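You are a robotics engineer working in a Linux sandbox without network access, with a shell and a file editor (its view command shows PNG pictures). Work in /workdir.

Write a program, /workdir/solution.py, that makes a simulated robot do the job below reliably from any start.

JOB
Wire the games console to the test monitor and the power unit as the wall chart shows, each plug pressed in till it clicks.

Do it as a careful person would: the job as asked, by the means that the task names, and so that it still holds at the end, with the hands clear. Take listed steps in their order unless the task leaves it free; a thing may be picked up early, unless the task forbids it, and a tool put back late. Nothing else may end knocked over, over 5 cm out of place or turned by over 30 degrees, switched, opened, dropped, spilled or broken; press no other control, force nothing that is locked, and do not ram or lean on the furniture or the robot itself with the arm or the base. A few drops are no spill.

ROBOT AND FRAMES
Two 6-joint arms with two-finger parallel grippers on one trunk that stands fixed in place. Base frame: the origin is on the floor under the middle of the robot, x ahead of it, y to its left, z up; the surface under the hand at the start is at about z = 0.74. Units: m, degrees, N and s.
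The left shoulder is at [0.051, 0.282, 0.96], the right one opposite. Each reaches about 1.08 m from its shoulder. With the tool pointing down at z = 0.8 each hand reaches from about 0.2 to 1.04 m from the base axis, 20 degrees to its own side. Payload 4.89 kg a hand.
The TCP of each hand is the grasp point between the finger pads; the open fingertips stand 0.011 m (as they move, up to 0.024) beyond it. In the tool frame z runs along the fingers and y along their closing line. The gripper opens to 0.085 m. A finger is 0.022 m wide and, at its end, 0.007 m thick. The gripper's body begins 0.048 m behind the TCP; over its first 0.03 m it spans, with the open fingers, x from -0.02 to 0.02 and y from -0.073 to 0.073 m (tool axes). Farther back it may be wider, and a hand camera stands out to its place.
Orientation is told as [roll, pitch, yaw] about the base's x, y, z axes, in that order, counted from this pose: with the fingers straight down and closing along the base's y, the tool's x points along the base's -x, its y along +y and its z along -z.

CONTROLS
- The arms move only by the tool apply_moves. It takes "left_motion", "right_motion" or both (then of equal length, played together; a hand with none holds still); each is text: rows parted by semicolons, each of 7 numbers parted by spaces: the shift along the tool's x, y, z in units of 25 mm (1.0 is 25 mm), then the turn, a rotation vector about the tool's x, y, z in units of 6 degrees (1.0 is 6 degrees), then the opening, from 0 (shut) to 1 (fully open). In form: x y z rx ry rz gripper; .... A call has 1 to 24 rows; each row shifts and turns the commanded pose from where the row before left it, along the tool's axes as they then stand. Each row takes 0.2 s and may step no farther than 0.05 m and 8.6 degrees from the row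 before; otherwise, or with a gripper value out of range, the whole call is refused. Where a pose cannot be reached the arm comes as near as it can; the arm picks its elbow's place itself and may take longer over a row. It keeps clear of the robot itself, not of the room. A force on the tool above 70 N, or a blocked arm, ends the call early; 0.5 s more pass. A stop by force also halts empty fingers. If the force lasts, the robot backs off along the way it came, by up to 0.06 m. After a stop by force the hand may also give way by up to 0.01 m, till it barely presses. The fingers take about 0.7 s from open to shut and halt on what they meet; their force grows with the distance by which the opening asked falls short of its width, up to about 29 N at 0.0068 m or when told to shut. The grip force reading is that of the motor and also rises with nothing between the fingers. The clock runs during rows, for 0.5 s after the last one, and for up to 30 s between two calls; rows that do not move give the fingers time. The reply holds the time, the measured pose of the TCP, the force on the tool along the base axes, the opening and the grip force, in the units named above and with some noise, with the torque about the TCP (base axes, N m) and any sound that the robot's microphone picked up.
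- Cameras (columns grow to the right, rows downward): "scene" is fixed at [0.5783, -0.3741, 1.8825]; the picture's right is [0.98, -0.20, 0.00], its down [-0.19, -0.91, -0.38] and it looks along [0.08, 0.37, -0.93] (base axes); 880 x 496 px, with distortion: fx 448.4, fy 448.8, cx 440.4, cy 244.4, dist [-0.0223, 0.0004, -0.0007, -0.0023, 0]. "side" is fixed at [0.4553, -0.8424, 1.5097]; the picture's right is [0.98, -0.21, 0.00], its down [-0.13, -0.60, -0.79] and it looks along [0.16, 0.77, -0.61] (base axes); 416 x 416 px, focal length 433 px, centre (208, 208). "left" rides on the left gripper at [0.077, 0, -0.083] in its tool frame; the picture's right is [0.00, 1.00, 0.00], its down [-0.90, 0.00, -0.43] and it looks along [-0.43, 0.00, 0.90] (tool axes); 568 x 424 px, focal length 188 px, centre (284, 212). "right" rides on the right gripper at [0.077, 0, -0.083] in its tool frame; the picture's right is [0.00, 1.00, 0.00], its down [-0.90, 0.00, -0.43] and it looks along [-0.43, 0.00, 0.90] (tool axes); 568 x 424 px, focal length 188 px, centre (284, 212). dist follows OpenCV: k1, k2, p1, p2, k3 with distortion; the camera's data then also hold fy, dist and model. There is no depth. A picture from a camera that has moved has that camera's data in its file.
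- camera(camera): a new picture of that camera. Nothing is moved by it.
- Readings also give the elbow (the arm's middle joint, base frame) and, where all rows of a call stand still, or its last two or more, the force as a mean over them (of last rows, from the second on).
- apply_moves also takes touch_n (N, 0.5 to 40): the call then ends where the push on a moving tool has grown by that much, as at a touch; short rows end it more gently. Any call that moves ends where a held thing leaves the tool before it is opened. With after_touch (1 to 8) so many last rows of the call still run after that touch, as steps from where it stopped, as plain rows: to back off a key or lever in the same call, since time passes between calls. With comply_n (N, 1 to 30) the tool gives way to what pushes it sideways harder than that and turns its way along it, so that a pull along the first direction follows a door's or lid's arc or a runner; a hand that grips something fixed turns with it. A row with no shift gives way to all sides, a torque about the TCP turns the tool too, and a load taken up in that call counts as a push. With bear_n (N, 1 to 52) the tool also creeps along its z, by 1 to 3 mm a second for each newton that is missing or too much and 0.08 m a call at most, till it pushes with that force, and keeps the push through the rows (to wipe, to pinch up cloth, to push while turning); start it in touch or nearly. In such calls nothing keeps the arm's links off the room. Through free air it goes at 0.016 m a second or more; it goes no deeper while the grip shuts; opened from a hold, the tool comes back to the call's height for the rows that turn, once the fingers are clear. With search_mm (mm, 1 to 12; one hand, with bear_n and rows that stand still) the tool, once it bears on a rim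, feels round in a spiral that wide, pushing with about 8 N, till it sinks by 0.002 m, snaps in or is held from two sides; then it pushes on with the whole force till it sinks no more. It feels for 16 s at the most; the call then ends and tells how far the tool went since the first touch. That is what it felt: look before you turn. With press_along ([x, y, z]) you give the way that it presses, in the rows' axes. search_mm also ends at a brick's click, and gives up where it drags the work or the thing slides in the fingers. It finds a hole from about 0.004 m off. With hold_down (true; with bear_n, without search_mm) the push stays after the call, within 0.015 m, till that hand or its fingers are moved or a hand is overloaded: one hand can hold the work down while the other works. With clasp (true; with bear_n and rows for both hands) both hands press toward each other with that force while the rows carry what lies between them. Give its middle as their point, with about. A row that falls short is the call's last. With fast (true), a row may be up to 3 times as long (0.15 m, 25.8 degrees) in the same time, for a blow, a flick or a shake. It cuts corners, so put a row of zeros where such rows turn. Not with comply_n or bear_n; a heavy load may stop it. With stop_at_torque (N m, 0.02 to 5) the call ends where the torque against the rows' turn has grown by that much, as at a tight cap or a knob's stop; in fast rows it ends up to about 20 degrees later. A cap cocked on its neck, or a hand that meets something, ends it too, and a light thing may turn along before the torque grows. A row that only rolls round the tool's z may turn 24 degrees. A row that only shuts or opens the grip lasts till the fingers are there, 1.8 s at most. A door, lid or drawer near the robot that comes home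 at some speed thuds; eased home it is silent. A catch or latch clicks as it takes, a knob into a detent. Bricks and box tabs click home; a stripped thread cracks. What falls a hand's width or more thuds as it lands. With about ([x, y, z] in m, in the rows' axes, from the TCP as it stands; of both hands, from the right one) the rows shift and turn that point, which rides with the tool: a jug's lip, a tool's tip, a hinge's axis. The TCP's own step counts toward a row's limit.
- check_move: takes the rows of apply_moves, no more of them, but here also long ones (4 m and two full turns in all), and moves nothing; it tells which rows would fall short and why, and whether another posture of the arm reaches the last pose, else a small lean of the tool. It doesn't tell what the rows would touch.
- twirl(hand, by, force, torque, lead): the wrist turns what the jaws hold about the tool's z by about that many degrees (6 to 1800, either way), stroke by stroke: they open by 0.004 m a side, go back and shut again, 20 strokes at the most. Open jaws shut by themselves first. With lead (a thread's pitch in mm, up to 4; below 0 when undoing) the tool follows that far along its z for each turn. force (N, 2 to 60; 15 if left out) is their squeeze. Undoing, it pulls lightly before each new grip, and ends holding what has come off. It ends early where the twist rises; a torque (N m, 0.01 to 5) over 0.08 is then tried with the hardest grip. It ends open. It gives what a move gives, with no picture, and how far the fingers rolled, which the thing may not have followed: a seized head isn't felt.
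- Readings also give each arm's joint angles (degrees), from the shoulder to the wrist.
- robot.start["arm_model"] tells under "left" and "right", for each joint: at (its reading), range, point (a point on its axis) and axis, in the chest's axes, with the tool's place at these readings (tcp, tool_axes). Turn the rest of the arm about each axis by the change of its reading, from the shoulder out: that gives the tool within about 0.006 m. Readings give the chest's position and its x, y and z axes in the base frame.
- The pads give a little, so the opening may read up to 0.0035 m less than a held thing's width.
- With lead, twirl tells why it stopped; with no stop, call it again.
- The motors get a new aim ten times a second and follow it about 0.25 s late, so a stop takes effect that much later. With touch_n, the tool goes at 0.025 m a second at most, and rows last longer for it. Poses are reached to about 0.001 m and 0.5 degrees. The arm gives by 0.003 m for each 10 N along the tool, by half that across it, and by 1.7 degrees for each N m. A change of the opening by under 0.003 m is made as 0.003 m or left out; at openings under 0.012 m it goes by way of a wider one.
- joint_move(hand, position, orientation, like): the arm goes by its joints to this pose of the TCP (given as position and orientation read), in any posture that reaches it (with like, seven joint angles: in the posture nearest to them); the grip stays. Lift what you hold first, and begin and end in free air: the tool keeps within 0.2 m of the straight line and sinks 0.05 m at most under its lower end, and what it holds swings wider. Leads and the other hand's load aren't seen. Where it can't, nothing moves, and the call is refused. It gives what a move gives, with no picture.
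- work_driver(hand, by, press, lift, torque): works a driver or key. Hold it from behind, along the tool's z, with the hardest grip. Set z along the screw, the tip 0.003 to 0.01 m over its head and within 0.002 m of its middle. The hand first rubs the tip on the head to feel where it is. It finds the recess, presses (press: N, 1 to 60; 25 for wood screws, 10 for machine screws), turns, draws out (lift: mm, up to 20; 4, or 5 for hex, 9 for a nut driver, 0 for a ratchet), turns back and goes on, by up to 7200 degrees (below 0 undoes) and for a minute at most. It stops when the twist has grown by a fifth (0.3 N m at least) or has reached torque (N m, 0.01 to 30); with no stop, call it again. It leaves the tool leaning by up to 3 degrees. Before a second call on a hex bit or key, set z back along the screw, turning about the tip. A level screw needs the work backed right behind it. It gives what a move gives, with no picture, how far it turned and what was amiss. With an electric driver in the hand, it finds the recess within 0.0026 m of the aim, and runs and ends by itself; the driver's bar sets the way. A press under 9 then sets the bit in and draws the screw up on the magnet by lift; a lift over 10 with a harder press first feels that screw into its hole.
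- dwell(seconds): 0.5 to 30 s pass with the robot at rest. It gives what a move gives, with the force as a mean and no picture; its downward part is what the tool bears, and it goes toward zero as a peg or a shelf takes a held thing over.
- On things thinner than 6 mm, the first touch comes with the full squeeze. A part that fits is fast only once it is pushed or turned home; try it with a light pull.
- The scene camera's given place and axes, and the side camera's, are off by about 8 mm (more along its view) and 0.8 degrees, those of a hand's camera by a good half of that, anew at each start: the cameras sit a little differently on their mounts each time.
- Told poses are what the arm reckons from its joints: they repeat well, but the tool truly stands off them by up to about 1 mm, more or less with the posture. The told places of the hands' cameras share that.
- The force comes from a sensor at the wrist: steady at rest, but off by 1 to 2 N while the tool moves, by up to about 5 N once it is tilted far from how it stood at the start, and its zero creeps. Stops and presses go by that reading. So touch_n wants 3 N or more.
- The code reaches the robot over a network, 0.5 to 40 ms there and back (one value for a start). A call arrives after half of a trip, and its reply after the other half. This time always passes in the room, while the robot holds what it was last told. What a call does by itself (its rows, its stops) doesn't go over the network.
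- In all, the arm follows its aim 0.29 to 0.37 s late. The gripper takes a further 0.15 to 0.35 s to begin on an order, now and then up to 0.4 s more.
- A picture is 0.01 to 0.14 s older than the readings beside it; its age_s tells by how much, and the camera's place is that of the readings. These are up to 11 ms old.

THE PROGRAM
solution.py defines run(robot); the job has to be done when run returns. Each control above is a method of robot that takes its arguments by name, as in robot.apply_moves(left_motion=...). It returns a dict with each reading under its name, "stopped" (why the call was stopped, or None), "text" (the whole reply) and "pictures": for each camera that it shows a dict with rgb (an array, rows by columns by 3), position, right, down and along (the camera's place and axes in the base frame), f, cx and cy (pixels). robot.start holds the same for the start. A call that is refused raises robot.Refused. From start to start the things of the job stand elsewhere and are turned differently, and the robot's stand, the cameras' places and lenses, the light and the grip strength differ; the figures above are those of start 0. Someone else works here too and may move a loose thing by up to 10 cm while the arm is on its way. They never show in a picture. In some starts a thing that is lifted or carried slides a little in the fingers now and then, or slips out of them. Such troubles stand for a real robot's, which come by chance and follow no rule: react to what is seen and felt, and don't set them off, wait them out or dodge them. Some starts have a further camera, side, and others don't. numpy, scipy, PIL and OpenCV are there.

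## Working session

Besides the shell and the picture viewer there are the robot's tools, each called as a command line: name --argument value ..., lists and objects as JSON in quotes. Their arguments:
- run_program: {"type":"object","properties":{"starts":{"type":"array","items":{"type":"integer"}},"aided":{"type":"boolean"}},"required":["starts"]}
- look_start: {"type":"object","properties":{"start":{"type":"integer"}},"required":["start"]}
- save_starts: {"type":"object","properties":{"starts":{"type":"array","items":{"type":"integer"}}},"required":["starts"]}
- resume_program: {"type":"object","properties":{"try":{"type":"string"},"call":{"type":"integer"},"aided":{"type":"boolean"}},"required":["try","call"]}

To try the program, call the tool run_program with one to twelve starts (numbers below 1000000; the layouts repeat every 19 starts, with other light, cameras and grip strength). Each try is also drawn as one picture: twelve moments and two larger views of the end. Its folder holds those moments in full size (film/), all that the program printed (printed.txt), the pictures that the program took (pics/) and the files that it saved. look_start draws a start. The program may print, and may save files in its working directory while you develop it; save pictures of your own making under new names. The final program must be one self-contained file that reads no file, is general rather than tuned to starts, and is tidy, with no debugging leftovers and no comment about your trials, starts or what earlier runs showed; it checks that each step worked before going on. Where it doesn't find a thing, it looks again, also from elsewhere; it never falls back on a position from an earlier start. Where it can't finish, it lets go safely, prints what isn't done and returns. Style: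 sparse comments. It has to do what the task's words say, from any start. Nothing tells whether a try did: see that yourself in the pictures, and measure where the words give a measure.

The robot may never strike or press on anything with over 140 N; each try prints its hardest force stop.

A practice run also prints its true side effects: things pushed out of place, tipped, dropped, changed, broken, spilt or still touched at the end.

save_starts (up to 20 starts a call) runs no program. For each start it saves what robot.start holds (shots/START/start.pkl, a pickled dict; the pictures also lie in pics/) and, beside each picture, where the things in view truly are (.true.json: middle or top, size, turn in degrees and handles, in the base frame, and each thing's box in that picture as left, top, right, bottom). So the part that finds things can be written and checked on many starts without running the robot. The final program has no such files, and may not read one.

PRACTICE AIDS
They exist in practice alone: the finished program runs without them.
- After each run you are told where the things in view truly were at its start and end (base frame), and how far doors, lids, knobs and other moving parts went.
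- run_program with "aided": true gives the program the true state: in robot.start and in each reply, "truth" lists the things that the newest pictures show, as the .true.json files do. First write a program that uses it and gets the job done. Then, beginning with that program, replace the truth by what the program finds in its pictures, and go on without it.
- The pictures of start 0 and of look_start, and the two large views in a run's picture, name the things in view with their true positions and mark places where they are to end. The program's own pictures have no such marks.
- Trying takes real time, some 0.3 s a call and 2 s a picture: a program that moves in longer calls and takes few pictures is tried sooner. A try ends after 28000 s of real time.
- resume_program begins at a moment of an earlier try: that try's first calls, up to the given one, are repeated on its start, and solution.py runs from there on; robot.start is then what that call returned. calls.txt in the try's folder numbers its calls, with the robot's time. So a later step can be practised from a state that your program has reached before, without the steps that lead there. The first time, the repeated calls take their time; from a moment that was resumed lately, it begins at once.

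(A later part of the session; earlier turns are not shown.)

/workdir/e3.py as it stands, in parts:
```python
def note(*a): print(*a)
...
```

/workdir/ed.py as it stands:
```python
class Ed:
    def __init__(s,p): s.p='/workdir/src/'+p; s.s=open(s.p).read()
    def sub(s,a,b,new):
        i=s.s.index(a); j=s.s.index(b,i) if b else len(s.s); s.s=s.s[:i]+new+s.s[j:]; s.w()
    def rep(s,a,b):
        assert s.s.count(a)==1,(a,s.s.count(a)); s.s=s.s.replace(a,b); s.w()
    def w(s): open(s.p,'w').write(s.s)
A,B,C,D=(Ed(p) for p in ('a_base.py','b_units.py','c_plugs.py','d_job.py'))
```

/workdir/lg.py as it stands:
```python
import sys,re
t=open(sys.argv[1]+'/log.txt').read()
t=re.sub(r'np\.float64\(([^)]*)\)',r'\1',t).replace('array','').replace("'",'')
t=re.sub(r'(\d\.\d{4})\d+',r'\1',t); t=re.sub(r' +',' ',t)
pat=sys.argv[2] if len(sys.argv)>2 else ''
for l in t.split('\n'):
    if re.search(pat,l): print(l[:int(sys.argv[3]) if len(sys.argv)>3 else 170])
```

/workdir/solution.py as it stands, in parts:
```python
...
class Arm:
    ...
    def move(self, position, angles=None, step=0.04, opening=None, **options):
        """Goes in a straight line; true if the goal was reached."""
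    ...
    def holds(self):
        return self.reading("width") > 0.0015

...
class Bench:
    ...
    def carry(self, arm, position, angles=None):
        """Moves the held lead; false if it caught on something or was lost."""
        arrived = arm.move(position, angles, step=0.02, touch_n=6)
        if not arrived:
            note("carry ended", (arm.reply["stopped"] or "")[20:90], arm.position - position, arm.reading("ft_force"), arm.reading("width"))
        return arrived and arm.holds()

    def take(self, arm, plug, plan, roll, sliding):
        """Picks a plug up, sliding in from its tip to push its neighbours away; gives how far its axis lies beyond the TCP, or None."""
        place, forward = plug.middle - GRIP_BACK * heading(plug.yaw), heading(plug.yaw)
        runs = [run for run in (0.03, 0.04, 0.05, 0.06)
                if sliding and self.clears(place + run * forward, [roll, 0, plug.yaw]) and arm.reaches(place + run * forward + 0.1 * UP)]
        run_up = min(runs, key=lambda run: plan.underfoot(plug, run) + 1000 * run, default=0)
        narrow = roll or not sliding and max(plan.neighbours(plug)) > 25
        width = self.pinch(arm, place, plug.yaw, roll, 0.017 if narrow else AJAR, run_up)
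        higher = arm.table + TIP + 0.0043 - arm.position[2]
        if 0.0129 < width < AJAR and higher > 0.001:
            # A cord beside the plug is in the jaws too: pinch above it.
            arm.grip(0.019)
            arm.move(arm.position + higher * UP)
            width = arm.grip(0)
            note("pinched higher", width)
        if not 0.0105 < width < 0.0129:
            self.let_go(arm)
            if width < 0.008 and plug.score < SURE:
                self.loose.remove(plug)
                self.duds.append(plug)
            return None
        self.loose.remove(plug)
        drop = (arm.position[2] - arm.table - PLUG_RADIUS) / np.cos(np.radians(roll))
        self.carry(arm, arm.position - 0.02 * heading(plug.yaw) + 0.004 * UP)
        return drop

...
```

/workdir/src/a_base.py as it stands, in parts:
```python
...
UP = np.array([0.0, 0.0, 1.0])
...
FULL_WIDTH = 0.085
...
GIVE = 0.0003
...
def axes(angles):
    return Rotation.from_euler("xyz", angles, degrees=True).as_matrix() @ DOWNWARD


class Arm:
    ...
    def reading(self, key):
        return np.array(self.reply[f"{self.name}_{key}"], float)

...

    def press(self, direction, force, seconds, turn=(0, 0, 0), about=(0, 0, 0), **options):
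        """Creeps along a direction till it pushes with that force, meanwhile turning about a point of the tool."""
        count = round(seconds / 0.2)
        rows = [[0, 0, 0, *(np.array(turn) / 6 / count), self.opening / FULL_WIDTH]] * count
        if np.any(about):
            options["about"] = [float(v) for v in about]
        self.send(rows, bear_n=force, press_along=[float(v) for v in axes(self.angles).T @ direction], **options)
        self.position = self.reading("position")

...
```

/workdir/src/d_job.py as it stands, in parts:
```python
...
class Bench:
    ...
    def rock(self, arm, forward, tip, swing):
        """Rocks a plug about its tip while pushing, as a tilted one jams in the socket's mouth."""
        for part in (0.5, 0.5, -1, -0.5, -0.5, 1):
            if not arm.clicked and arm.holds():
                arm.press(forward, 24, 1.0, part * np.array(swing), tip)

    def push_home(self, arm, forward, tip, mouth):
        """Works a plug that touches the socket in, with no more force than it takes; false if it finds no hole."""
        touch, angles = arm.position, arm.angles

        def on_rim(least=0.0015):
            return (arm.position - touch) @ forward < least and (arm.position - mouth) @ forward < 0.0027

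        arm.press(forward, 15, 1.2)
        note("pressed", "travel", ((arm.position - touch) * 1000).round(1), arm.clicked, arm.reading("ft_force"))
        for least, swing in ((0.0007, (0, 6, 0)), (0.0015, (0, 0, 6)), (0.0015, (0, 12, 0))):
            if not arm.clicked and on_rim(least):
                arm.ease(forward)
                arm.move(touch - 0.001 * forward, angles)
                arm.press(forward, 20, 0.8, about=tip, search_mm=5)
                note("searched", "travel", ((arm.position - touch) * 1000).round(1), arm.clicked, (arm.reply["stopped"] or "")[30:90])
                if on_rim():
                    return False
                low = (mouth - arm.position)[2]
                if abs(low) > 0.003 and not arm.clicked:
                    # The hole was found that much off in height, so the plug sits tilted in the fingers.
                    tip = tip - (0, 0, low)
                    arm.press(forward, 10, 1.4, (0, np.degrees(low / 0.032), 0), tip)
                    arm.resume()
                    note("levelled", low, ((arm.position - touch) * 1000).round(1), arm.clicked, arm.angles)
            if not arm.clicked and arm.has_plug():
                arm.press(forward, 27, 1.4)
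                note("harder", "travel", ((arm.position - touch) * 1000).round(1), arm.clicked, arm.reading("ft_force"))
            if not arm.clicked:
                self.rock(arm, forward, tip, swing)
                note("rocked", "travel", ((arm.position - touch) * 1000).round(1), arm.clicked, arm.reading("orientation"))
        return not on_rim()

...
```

resume_program --try "029_start4" --call 784 --aided true

```text
start 4: the program ran to its end; ended at 1422 s after 32 calls; force stops 0; side effects: none; picture: runs/030_start4/film.png
truly, at the start (base frame, m): yellow phono lead middle [0.775, -0.062, 0.742]; yellow phono plug middle [0.773, 0.198, 0.746], turned -180.0 degrees; yellow phono plug middle [0.776, -0.322, 0.746], turned -179.0 degrees; white phono lead middle [0.556, -0.025, 0.744]; white phono plug middle [0.553, 0.236, 0.746], turned -179.0 degrees; white phono plug middle [0.579, -0.285, 0.746], turned -177.0 degrees; red phono lead middle [0.518, 0.012, 0.743]; red phono plug middle [0.521, 0.273, 0.746], turned 180.0 degrees; red phono plug middle [0.518, -0.248, 0.746], turned 178.0 degrees; grey supply lead middle [0.581, -0.066, 0.743]; grey supply plug middle [0.648, 0.183, 0.746], turned 165.0 degrees; grey supply plug middle [0.513, -0.314, 0.746], turned 167.0 degrees; grey supply lead middle [0.594, -0.149, 0.743]; grey supply plug middle [0.643, 0.108, 0.746], turned 169.0 degrees; grey supply plug middle [0.546, -0.405, 0.746], turned 170.0 degrees; games console middle [0.904, 0.145, 0.802], turned -90.0 degrees
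truly, at the end (base frame, m): yellow phono lead middle [0.679, 0.074, 0.756]; yellow phono plug middle [0.791, 0.238, 0.778], turned 27.0 degrees; yellow phono plug middle [0.788, -0.058, 0.778], turned -88.0 degrees; white phono lead middle [0.713, 0.029, 0.767]; white phono plug middle [0.79, 0.196, 0.778], turned -90.0 degrees; white phono plug middle [0.789, -0.1, 0.778], turned -88.0 degrees; red phono lead middle [0.685, 0.006, 0.761]; red phono plug middle [0.571, 0.016, 0.746], turned 140.0 degrees; red phono plug middle [0.789, -0.142, 0.778], turned -89.0 degrees; grey supply lead middle [0.697, -0.125, 0.756]; grey supply plug middle [0.791, 0.054, 0.778], turned 91.0 degrees; grey supply plug middle [0.792, -0.313, 0.778], turned -91.0 degrees; grey supply lead middle [0.699, -0.239, 0.76]; grey supply plug middle [0.791, -0.211, 0.778], turned 89.0 degrees; grey supply plug middle [0.792, -0.385, 0.778], turned -91.0 degrees; games console middle [0.905, 0.146, 0.802], turned -90.0 degrees
True
['console R']
```

```bash
cd /workdir; python3 lg.py runs/030_start4 . 200; python3 lg.py runs/024_start7 . 150 | awk -F'[][ ]' '$2>690 && $2<716'; awk '$1>=700 && $1<=712' runs/024_start7/calls.txt | tr '\n' ';'
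```

```text
[7 1369s] socket console L [0.8006 0.1953 0.7803] [ 0.9778 -0.6741 0. ] -0.6
[7 1369s] held drop 0.0195 [-23.6964 0. 20.4068] 4.0
[12 1379s] touch [-1. 0.1 -1.6]
[13 1381s] pressed travel [ 0.4 0.1 -0.1] False [-15.6 -1.5 -1. ]
[17 1400s] searched travel [ 3.3 0.1 -0.2] False 
[18 1402s] harder travel [ 4.3 -0.5 -0.2] False [-24.6 -3.9 -6.3]
[24 1412s] rocked travel [ 7.8 -0.4 -1. ] False [ 0.7 -2.9 -1.1]
[25 1414s] harder travel [ 9.8 -0.1 -0.5] False [-26.3 -2.6 -3.8]
[26 1416s] heard: : snap
[26 1416s] rocked travel [11.9 0.1 -0.3] True [ 0.8 -2.7 -3.5]
[691 1230s] found [(w, ([0.648, 0.191]), -12, 0.76)]
[691 1230s] neighbours 51 53 covered False
[703 1247s] pinched roll 0 touch 0.0038 width 0.0115 table 0.7399
[711 1265s] socket console L [0.8508 0.3074 0.7782] [-0.3585 0.2443 0. ] -0.2
[711 1265s] held drop 0.0221 [-26.7366 0. 22.5537] 2.0
700 1242.8 s apply_moves;701 1244.4 s apply_moves;702 1245.3 s apply_moves;703 1246.6 s apply_moves;704 1248.2 s apply_moves;705 1251.4 s apply_moves;706 1258.0 s apply_moves;707 1259.1 s dwell;708 1259.1 s camera;709 1264.2 s apply_moves;710 1265.3 s dwell;711 1265.3 s camera;712 1269.2 s apply_moves;
```

```bash
cd /workdir && python3 mkres.py runs/026_start19 116 "global held_pose
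real=held_pose; errs=[11,-11,12,-10,11,0,0,0,0]
def held_pose(v,c,d):
    tip,p=real(v,c,d); e=errs.pop(0); note('error',e); return tip+(0.0005,0,0.026*np.sin(np.radians(e))),p+e
b.survey(b.use('right'),-0.29); b.wire_phono('monitor',-1); b.connect('console','9 V',1)"
```

```text
(no output)
```

resume_program --try "026_start19" --call 116

```text
start 19: the program ran to its end; ended at 608 s after 206 calls; force stops 0; side effects: none; picture: runs/031_start19/film.png
truly, at the start (base frame, m): yellow phono lead middle [0.664, 0.064, 0.743]; yellow phono plug middle [0.64, 0.323, 0.746], turned -175.0 degrees; yellow phono plug middle [0.688, -0.196, 0.746], turned -175.0 degrees; white phono lead middle [0.6, -0.061, 0.743]; white phono plug middle [0.629, 0.197, 0.746], turned 176.0 degrees; white phono plug middle [0.55, -0.315, 0.746], turned 168.0 degrees; red phono lead middle [0.517, -0.018, 0.743]; red phono plug middle [0.565, 0.237, 0.746], turned 166.0 degrees; red phono plug middle [0.477, -0.276, 0.746], turned 170.0 degrees; grey supply lead middle [0.659, -0.13, 0.743]; grey supply plug middle [0.639, 0.131, 0.746], turned -174.0 degrees; grey supply plug middle [0.678, -0.391, 0.746], turned -176.0 degrees; grey supply lead middle [0.595, -0.138, 0.743]; grey supply plug middle [0.569, 0.12, 0.746], turned 179.0 degrees; grey supply plug middle [0.635, -0.396, 0.746], turned -180.0 degrees; games console middle [0.872, 0.216, 0.802], turned -84.0 degrees
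truly, at the end (base frame, m): yellow phono lead middle [0.66, 0.15, 0.748]; yellow phono plug middle [0.639, 0.397, 0.746], turned -175.0 degrees; yellow phono plug middle [0.791, 0.014, 0.778], turned -89.0 degrees; white phono lead middle [0.627, 0.001, 0.748]; white phono plug middle [0.628, 0.201, 0.746], turned 164.0 degrees; white phono plug middle [0.791, -0.028, 0.778], turned -89.0 degrees; red phono lead middle [0.585, 0.061, 0.748]; red phono plug middle [0.579, 0.293, 0.746], turned 158.0 degrees; red phono plug middle [0.756, -0.086, 0.748], turned -99.0 degrees; grey supply lead middle [0.673, -0.059, 0.752]; grey supply plug middle [0.791, 0.126, 0.779], turned 90.0 degrees; grey supply plug middle [0.674, -0.314, 0.746], turned -171.0 degrees; grey supply lead middle [0.592, -0.138, 0.743]; grey supply plug middle [0.568, 0.119, 0.746], turned 174.0 degrees; grey supply plug middle [0.635, -0.395, 0.746], turned -177.0 degrees; games console middle [0.906, 0.218, 0.802], turned -90.0 degrees
['console VIDEO', 'console L', 'console R', 'monitor R', 'monitor 12 V', 'power unit 9 V', 'power unit 12 V']
```

```bash
cd /workdir; python3 lg.py runs/031_start19 . 150 | grep -v "found\|neighb\|socket"
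```

```text
[4 188s] == monitor VIDEO right 0.0 by right
[13 207s] pinched roll 0 run 0.00 touch 0.0001 width 0.0115 table 0.7401
[21 227s] error 11
[21 227s] held drop 0.0195 [-26.75 0. 24.461] 11.0
[26 237s] touch [ 1.5 -0.2 -0.8]
[27 239s] pressed travel [0.1 0.1 0.4] False [-13.7 -2.4 1.7]
[31 256s] stopped: stopped in row 4 (right hand): it sank and bears again, or is held from two sides; the commanded pose is now the measured one
[31 256s] searched travel [ 3.1 -0.3 -4.9] False it sank and bears again, or is held from two sides; the com
[32 258s] levelled 0.0057 [ 6.6 -0.1 0.2] False [ 0. -0.5 -0.3]
[33 260s] heard: : snap
[33 260s] harder travel [11.4 -0.1 0.2] True [-26.2 -4.4 4.7]
[39 266s] == monitor L right 0.0 by right
[48 283s] pinched roll 0 run 0.00 touch 0.0000 width 0.0115 table 0.7401
[56 307s] error -11
[56 307s] held drop 0.0195 [-26.5 0. 14.539] -11.0
[61 317s] touch [ 0.6 -0.3 -0.7]
[62 319s] pressed travel [0.3 0. 0.4] False [-15.7 -1.7 2.4]
[66 338s] stopped: stopped in row 4 (right hand): it sank and bears again, or is held from two sides; the commanded pose is now the measured one
[66 338s] searched travel [3.6 0. 3.2] False it sank and bears again, or is held from two sides; the com
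[67 340s] harder travel [4.1 0.2 3.2] False [-25.7 -3. 4.7]
[71 347s] heard: : snap
[71 347s] rocked travel [ 7.9 0.1 -0.5] True [0. 9.2 0.1]
[77 353s] == monitor R right 0.0 by right
[86 369s] pinched roll 0 run 0.00 touch -0.0001 width 0.0115 table 0.7400
[94 392s] error 12
[94 392s] held drop 0.0195 [-25.2466 0. 25.1326] 13.0
[99 402s] touch [ 0.3 -0.5 -0.4]
[100 404s] pressed travel [0.2 0.2 0. ] False [-14.4 -1.7 2. ]
[104 424s] searched travel [ 2.9 1.4 -5.9] False 
[105 427s] levelled 0.0063 [ 5.4 2. -0.7] False [-1.3 -1.5 -0.9]
[106 429s] harder travel [ 5.7 2.2 -0.6] False [-25. -19.2 7.2]
[112 439s] rocked travel [ 5.5 2.1 -0.7] False [-1.2 -1. -0.9]
[113 441s] harder travel [ 5.6 2.3 -0.7] False [-27.3 -18.9 6.3]
[119 451s] rocked travel [ 5.9 2.3 -0.7] False [-1.6 -0.6 -0.5]
[120 454s] harder travel [ 5.9 2.4 -0.7] False [-27.1 -17.9 5.9]
[126 464s] rocked travel [ 5.5 2.5 -1.1] False [-1.3 -1.2 -0.8]
[157 510s] == console 9 V left -0.0 by left
[169 530s] pinched roll 0 run 0.00 touch 0.0030 width 0.0115 table 0.7400
[178 543s] tug [(0.033, ([ 0.6754, -0.3671, 0.746 ]))] 1 1 beyond []
[186 560s] error -10
[186 560s] held drop 0.0213 [-24.5 0. 16.7851] -10.0
[191 570s] touch [-0.5 -0.2 0.3]
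[192 572s] pressed travel [0.4 0. 0.3] False [-16.2 -0.5 2.2]
[196 592s] searched travel [4.2 0.8 4.1] False 
[197 595s] levelled -0.0044 [1.3 0.8 1.2] False [ 0. 3.4 -0. ]
[198 597s] harder travel [3. 0.9 1.5] False [-26.7 3.1 2.1]
[201 602s] heard: : snap
[201 602s] rocked travel [5.2 1.1 1.2] True [0. 3.6 0. ]
```

```bash
cd /workdir && python3 - <<'E'
from ed import *
A.rep('''    def press(self, direction, force, seconds, turn=(0, 0, 0), about=(0, 0, 0), **options):
        """Creeps along a direction till it pushes with that force, meanwhile turning about a point of the tool."""
        count = round(seconds / 0.2)
        rows = [[0, 0, 0, *(np.array(turn) / 6 / count), self.opening / FULL_WIDTH]] * count
''','''    def press(self, direction, force, seconds, turn=(0, 0, 0), about=(0, 0, 0), shift=(0, 0, 0), **options):
        """Creeps along a direction till it pushes with that force, meanwhile shifting or turning about a point of the tool."""
        count = round(seconds / 0.2)
        rows = [[*(axes(self.angles).T @ shift / 0.025 / count), *(np.array(turn) / 6 / count), self.opening / FULL_WIDTH]] * count
''')
D.rep('''                if on_rim():
                    return False
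                low =''','''                if on_rim():
                    return False
                self.unload(arm, forward)
                low =''')
D.rep('''            if not arm.clicked:
                self.rock(arm, forward, tip, swing)
                note("rocked"''','''            if not arm.clicked:
                self.unload(arm, forward)
                self.rock(arm, forward, tip, swing)
                note("rocked"''')
D.rep('''    def push_home(self''','''    def unload(self, arm, forward):
        """Gives way to a sideways load, which would jam the plug."""
        left = np.cross(UP, forward)
        for _ in range(2):
            load = arm.reading("ft_force") @ left
            if abs(load) > 5 and not arm.clicked:
                arm.press(forward, 15, 0.8, shift=GIVE / 2 * load * left)
                note("unloaded", load, arm.reading("ft_force"), arm.position * 1000)

    def push_home(self''')
E
python3 mkres.py runs/026_start19 116 "global held_pose
real=held_pose; errs=[(12,0.002),(-11,-0.002),(12,-0.0015),(8,0.003),(0,0.003),(11,0),(0,0),(0,0),(0,0)]
def held_pose(v,c,d):
    tip,p=real(v,c,d); e,y=errs.pop(0); note('error',e,y); return tip+(0.0005,y,0.026*np.sin(np.radians(e))),p+e
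b.survey(b.use('right'),-0.29); b.wire_phono('monitor',-1); b.wire_supply()"
```

```text
(no output)
```

resume_program --try "026_start19" --call 116

```text
start 19: the program ran to its end; ended at 768 s after 290 calls; force stops 0; side effects: none; picture: runs/032_start19/film.png
truly, at the start (base frame, m): yellow phono lead middle [0.664, 0.064, 0.743]; yellow phono plug middle [0.64, 0.323, 0.746], turned -175.0 degrees; yellow phono plug middle [0.688, -0.196, 0.746], turned -175.0 degrees; white phono lead middle [0.6, -0.061, 0.743]; white phono plug middle [0.629, 0.197, 0.746], turned 176.0 degrees; white phono plug middle [0.55, -0.315, 0.746], turned 168.0 degrees; red phono lead middle [0.517, -0.018, 0.743]; red phono plug middle [0.565, 0.237, 0.746], turned 166.0 degrees; red phono plug middle [0.477, -0.276, 0.746], turned 170.0 degrees; grey supply lead middle [0.659, -0.13, 0.743]; grey supply plug middle [0.639, 0.131, 0.746], turned -174.0 degrees; grey supply plug middle [0.678, -0.391, 0.746], turned -176.0 degrees; grey supply lead middle [0.595, -0.138, 0.743]; grey supply plug middle [0.569, 0.12, 0.746], turned 179.0 degrees; grey supply plug middle [0.635, -0.396, 0.746], turned -180.0 degrees; games console middle [0.872, 0.216, 0.802], turned -84.0 degrees
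truly, at the end (base frame, m): yellow phono lead middle [0.656, 0.153, 0.747]; yellow phono plug middle [0.638, 0.397, 0.746], turned -173.0 degrees; yellow phono plug middle [0.791, 0.013, 0.778], turned -89.0 degrees; white phono lead middle [0.627, 0.026, 0.75]; white phono plug middle [0.627, 0.239, 0.746], turned 162.0 degrees; white phono plug middle [0.791, -0.029, 0.778], turned -89.0 degrees; red phono lead middle [0.597, -0.044, 0.75]; red phono plug middle [0.544, 0.155, 0.746], turned 164.0 degrees; red phono plug middle [0.791, -0.071, 0.778], turned -89.0 degrees; grey supply lead middle [0.7, -0.068, 0.756]; grey supply plug middle [0.792, 0.122, 0.778], turned 91.0 degrees; grey supply plug middle [0.792, -0.257, 0.778], turned -90.0 degrees; grey supply lead middle [0.663, -0.224, 0.755]; grey supply plug middle [0.792, -0.141, 0.777], turned 89.0 degrees; grey supply plug middle [0.792, -0.329, 0.778], turned -90.0 degrees; power unit middle [0.906, -0.293, 0.773], turned -90.0 degrees
['console VIDEO', 'console L', 'console R']
```

```bash
cd /workdir; python3 lg.py runs/032_start19 . 130 | grep -v "found\|neighb\|socket\|stopped\|pinched"
```

```text
[4 188s] == monitor VIDEO right 0.0 by right
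[21 227s] error 12 0.002
[21 227s] held drop 0.0195 [-25.75 2. 24.9057] 12.0
[26 237s] touch [-0. 0.5 -0. ]
[27 239s] pressed travel [ 0.4 0.5 -0.9] False [-14.6 0.8 0.7]
[31 259s] searched travel [ 3.5 -0.5 -6.5] False it sank and bears again, or is held from two sides; the com
[32 261s] levelled 0.0065 [ 7.4 -0.5 -1.1] False [0.6 0.3 0.1]
[33 263s] heard: : snap
[33 263s] harder travel [12.3 -0.3 -0.5] True [-26.5 -3.9 6.2]
[39 270s] == monitor L right 0.0 by right
[56 311s] error -11 -0.002
[56 311s] held drop 0.0195 [-25.9966 -2. 13.9979] -12.0
[61 321s] touch [-0.1 0.4 -0.8]
[62 323s] pressed travel [0.2 0.1 0.4] False [-14.1 -1.9 2.5]
[67 343s] searched travel [ 3.9 -2.6 4.2] False it sank and bears again, or is held from two sides; the com
[68 345s] levelled -0.0034 [ 2.6 -2.5 2.5] False [-0.2 7.9 -0.2]
[69 347s] harder travel [ 2.9 -2.5 2.5] False [-26.2 -4. 6.5]
[72 352s] heard: : snap
[72 352s] rocked travel [ 7. -2.3 -0.5] True [-0.4 8. -0.1]
[78 360s] == monitor R right 0.0 by right
[95 399s] error 12 -0.0015
[95 399s] held drop 0.0195 [-25.75 -1.5 24.9057] 12.0
[100 408s] touch [-0.3 -0. -0.7]
[101 410s] pressed travel [0.1 0.1 0.2] False [-14.2 -1.9 2.4]
[105 431s] searched travel [ 2.7 -1.8 -6.3] False 
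[106 432s] unloaded 5.3939 [-13.6 1.6 0.5] [772.6 -71.2 790.4]
[107 434s] levelled 0.0069 [ 6. -1.6 0. ] False [-1.3 0.1 0.6]
[108 436s] heard: : snap
[108 436s] harder travel [12.2 -1.4 0. ] True [-17.8 1.7 1.9]
[124 460s] == console 9 V left -0.0 by left
[145 494s] tug [(0.032, ([ 0.6752, -0.3662, 0.746 ]))] 1 1 beyond []
[153 512s] error 8 0.003
[153 512s] held drop 0.0219 [-25.4966 3. 24.9775] 7.0
[158 522s] touch [-1. -0.1 0.3]
[159 524s] pressed travel [0.2 0. 0.3] False [-12.8 0.2 2.3]
[164 541s] searched travel [ 4.6 0.2 -3.6] False it sank and bears again, or is held from two sides; the comm
[165 544s] levelled 0.0032 [ 7. 0. -1.1] False [ 0.7 -0.5 -0.6]
[166 546s] heard: : snap
[166 546s] harder travel [11.5 0.3 -0.7] True [-25.7 3.3 5.1]
[174 556s] == power unit 9 V right 0.0 by right
[180 566s] == power unit 9 V right 0.0 by right
[197 598s] error 0 0.003
[197 598s] held drop 0.0195 [-26.25 3. 19.5 ] 0.0
[202 609s] touch [ 0.1 0.9 -0.4]
[203 611s] pressed travel [3.8 1.5 0.1] False [-10.8 4.7 0.6]
[204 613s] heard: : snap
[204 613s] harder travel [8.8 1.4 0. ] True [-27. 3.8 2.9]
[211 622s] == monitor 12 V left -8.0 by left
[231 666s] error 11 0
[231 666s] held drop 0.0218 [-24.7466 0. 26.22 ] 10.0
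[236 675s] touch [-1.3 0.8 -1. ]
[237 677s] pressed travel [ 1.7 -0.3 -2. ] False [-10.8 2.4 -3. ]
[238 679s] harder travel [ 5.8 0. -2.7] False [-24.9 6.2 -2.1]
[239 681s] unloaded 6.1728 [-12.8 0.5 -4.6] [ 776.7 -139.2 795.7]
[241 684s] heard: : snap
[241 684s] rocked travel [11.9 0.7 -0.2] True [-8. -2.5 0.7]
[248 696s] == power unit 12 V right 0.0 by right
[260 713s] == power unit 12 V right 0.0 by right
[277 748s] error 0 0
[277 748s] held drop 0.0195 [-24.75 0. 19.5 ] 0.0
[282 758s] touch [ 1.9 -0.4 -1.2]
[283 760s] pressed travel [ 4.5 -0.2 0.4] False [-11.6 -1.3 -0.5]
[284 762s] heard: : snap
[284 762s] harder travel [ 6.9 -0.2 0.5] True [-26.7 -2.1 5. ]
```

```bash
cd /workdir && cp -r src old/src_032 && cat > final.sh <<'E'
#!/bin/bash
cd /workdir
cat src/[a-d]_*.py | grep -v '^ *note(' > solution.py && python3 -c "import ast;ast.parse(open('solution.py').read())"
E
chmod +x final.sh; grep -n -B1 -A1 '^ *note(' src/[a-d]_*.py | grep -B1 -A1 'note(' | grep -A2 ':$' | grep -B1 -A1 'note(' | cut -c1-150; ./final.sh; python3 -m pyflakes solution.py 2>&1 | head
```

```text
src/d_job.py-82-            if unit.refit(view) or unit.seek(view):
src/d_job.py:83:                note("located", unit.name, unit.front, unit.yaw)
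src/d_job.py-84-                return True
--
src/d_job.py-249-        if touch > 0.0055:
src/d_job.py:250:            note("blocked at", touch, run_up)
src/d_job.py-251-            return np.inf
--
src/d_job.py-271-        if not arrived:
src/d_job.py:272:            note("carry ended", (arm.reply["stopped"] or "")[20:90], arm.position - position, arm.reading("ft_force"), arm.reading("w
src/d_job.py-273-        return arrived and arm.holds()
--
src/d_job.py-322-        if not holds:
src/d_job.py:323:            note("no place on the cord")
src/d_job.py-324-            return False
--
src/d_job.py-384-        else:
src/d_job.py:385:            note("LOST")
src/d_job.py-386-            self.let_go(arm)
--
src/d_job.py-406-            if unit.refit(view, label):
src/d_job.py:407:                note("socket", unit.name, label, unit.socket(label), (unit.socket(label) - before) * 1000, round(unit.yaw, 1))
src/d_job.py-408-                unit.backed = unit.socket(label)[0] > before[0] - 0.005
--
src/d_job.py-454-                arm.press(forward, 27, 1.4)
src/d_job.py:455:                note("harder", "travel", ((arm.position - touch) * 1000).round(1), arm.clicked, arm.reading("ft_force"))
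src/d_job.py-456-            if not arm.clicked:
--
src/d_job.py-515-        if arm.has_plug() and not arm.move(mouth + 0.012 * forward, step=0.001, touch_n=4):
src/d_job.py:516:            note("touch", ((arm.position - mouth) * 1000).round(1))
src/d_job.py-517-            entered = self.push_home(arm, forward, tip, mouth)
python3.13: No module named pyflakesTraceback (most recent call last):
  File "<string>", line 1, in <module>
    import ast;ast.parse(open('solution.py').read())
               ~~~~~~~~~^^^^^^^^^^^^^^^^^^^^^^^^^^^^
    return compile(source, filename, mode, flags,
                   _feature_version=feature_version, optimize=optimize)
  File "<unknown>", line 904
    return arrived and arm.holds()
    ^^^^^^
IndentationError: expected an indented block after 'if' statement on line 903
```

```bash
cd /workdir && python3 - <<'E'
from ed import *
D.sub('''        arrived = arm.move(position, angles, step=0.02, touch_n=6)''','''    def take(''','''        return arm.move(position, angles, step=0.02, touch_n=6) and arm.holds()

''')
E
./final.sh && python3 - <<'E'
import ast,re,collections
src=open('/workdir/solution.py').read(); t=ast.parse(src)
names=collections.Counter(re.findall(r'[A-Za-z_]\w*',src))
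for n in ast.walk(t):
    if isinstance(n,(ast.FunctionDef,ast.ClassDef)) and names[n.name]<2: print('unused def',n.name)
    if isinstance(n,ast.FunctionDef):
        st={x.id for x in ast.walk(n) if isinstance(x,ast.Name) and isinstance(x.ctx,ast.Store)}|{a.arg for a in n.args.args}
        ld={x.id for x in ast.walk(n) if isinstance(x,ast.Name) and isinstance(x.ctx,ast.Load)}
        u=st-ld-{'_','self'}
        if u: print(n.name,'unused',u)
for n in t.body:
    if isinstance(n,ast.Assign):
        for x in ast.walk(n.targets[0]):
            if isinstance(x,ast.Name) and names[x.id]<2: print('unused const',x.id)
print(len(src.splitlines()),max(map(len,src.splitlines())), 'note' in names, 'open' in names)
E
head -12 solution.py; grep -n '#' solution.py
```

```text
1290 143 False True
import functools

import cv2
import numpy as np
from scipy import ndimage, optimize
from scipy.spatial.transform import Rotation

HANDS = ("left", "right")
SIDE = {"left": 1.0, "right": -1.0}
UP = np.array([0.0, 0.0, 1.0])
DOWNWARD = np.diag([-1.0, 1.0, -1.0])
TABLE = 0.74
20:# Where the gripper, at most ajar, begins in its camera's picture: pixels beside and below the TCP.
203:# Per unit: width, panel colour, and the sockets (label, colour, place from the middle to the right).
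287:        self.seated = {}  # For each socket that has its plug: whether it clicked.
309:        # A socket could be mistaken for another of its colour, so those have to be seen together.
369:# From the middle of a plug's body: its half length, the end of the strain relief, the end of the metal tip.
372:# What tells a plug: the mean of a layer over a stretch along it and a band on both sides (cells),
373:# with its weight for a coloured, a white and a grey plug. With ODDS they add up to log odds.
389:# The rims that show on a held plug: place along it, radius, and how much a brighter, darker or tinted front side counts.
454:        # On an overexposed bench a white lead shows only between its own shadows.
629:    # A plug that was taken from the bare bench is most likely level.
647:# The ajar gripper's half sizes along the tool's x and y, and the height over its fingertips.
914:            # A cord beside the plug is in the jaws too: pinch above it.
1066:                    # The hole was found that much off in height, so the plug sits tilted in the fingers.
```

```bash
cd /workdir && python3 - <<'E'
from ed import *
A.rep('''import functools
''','''"""Wires the games console to the test monitor and the power unit.

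As on the wall chart, VIDEO, L and R join the console to the monitor colour by colour, and the
power unit feeds the console from 9 V and the monitor from 12 V.
"""
import functools
''')
E
./final.sh && cp solution.py old/final_033.py
```

```text
(no output)
```

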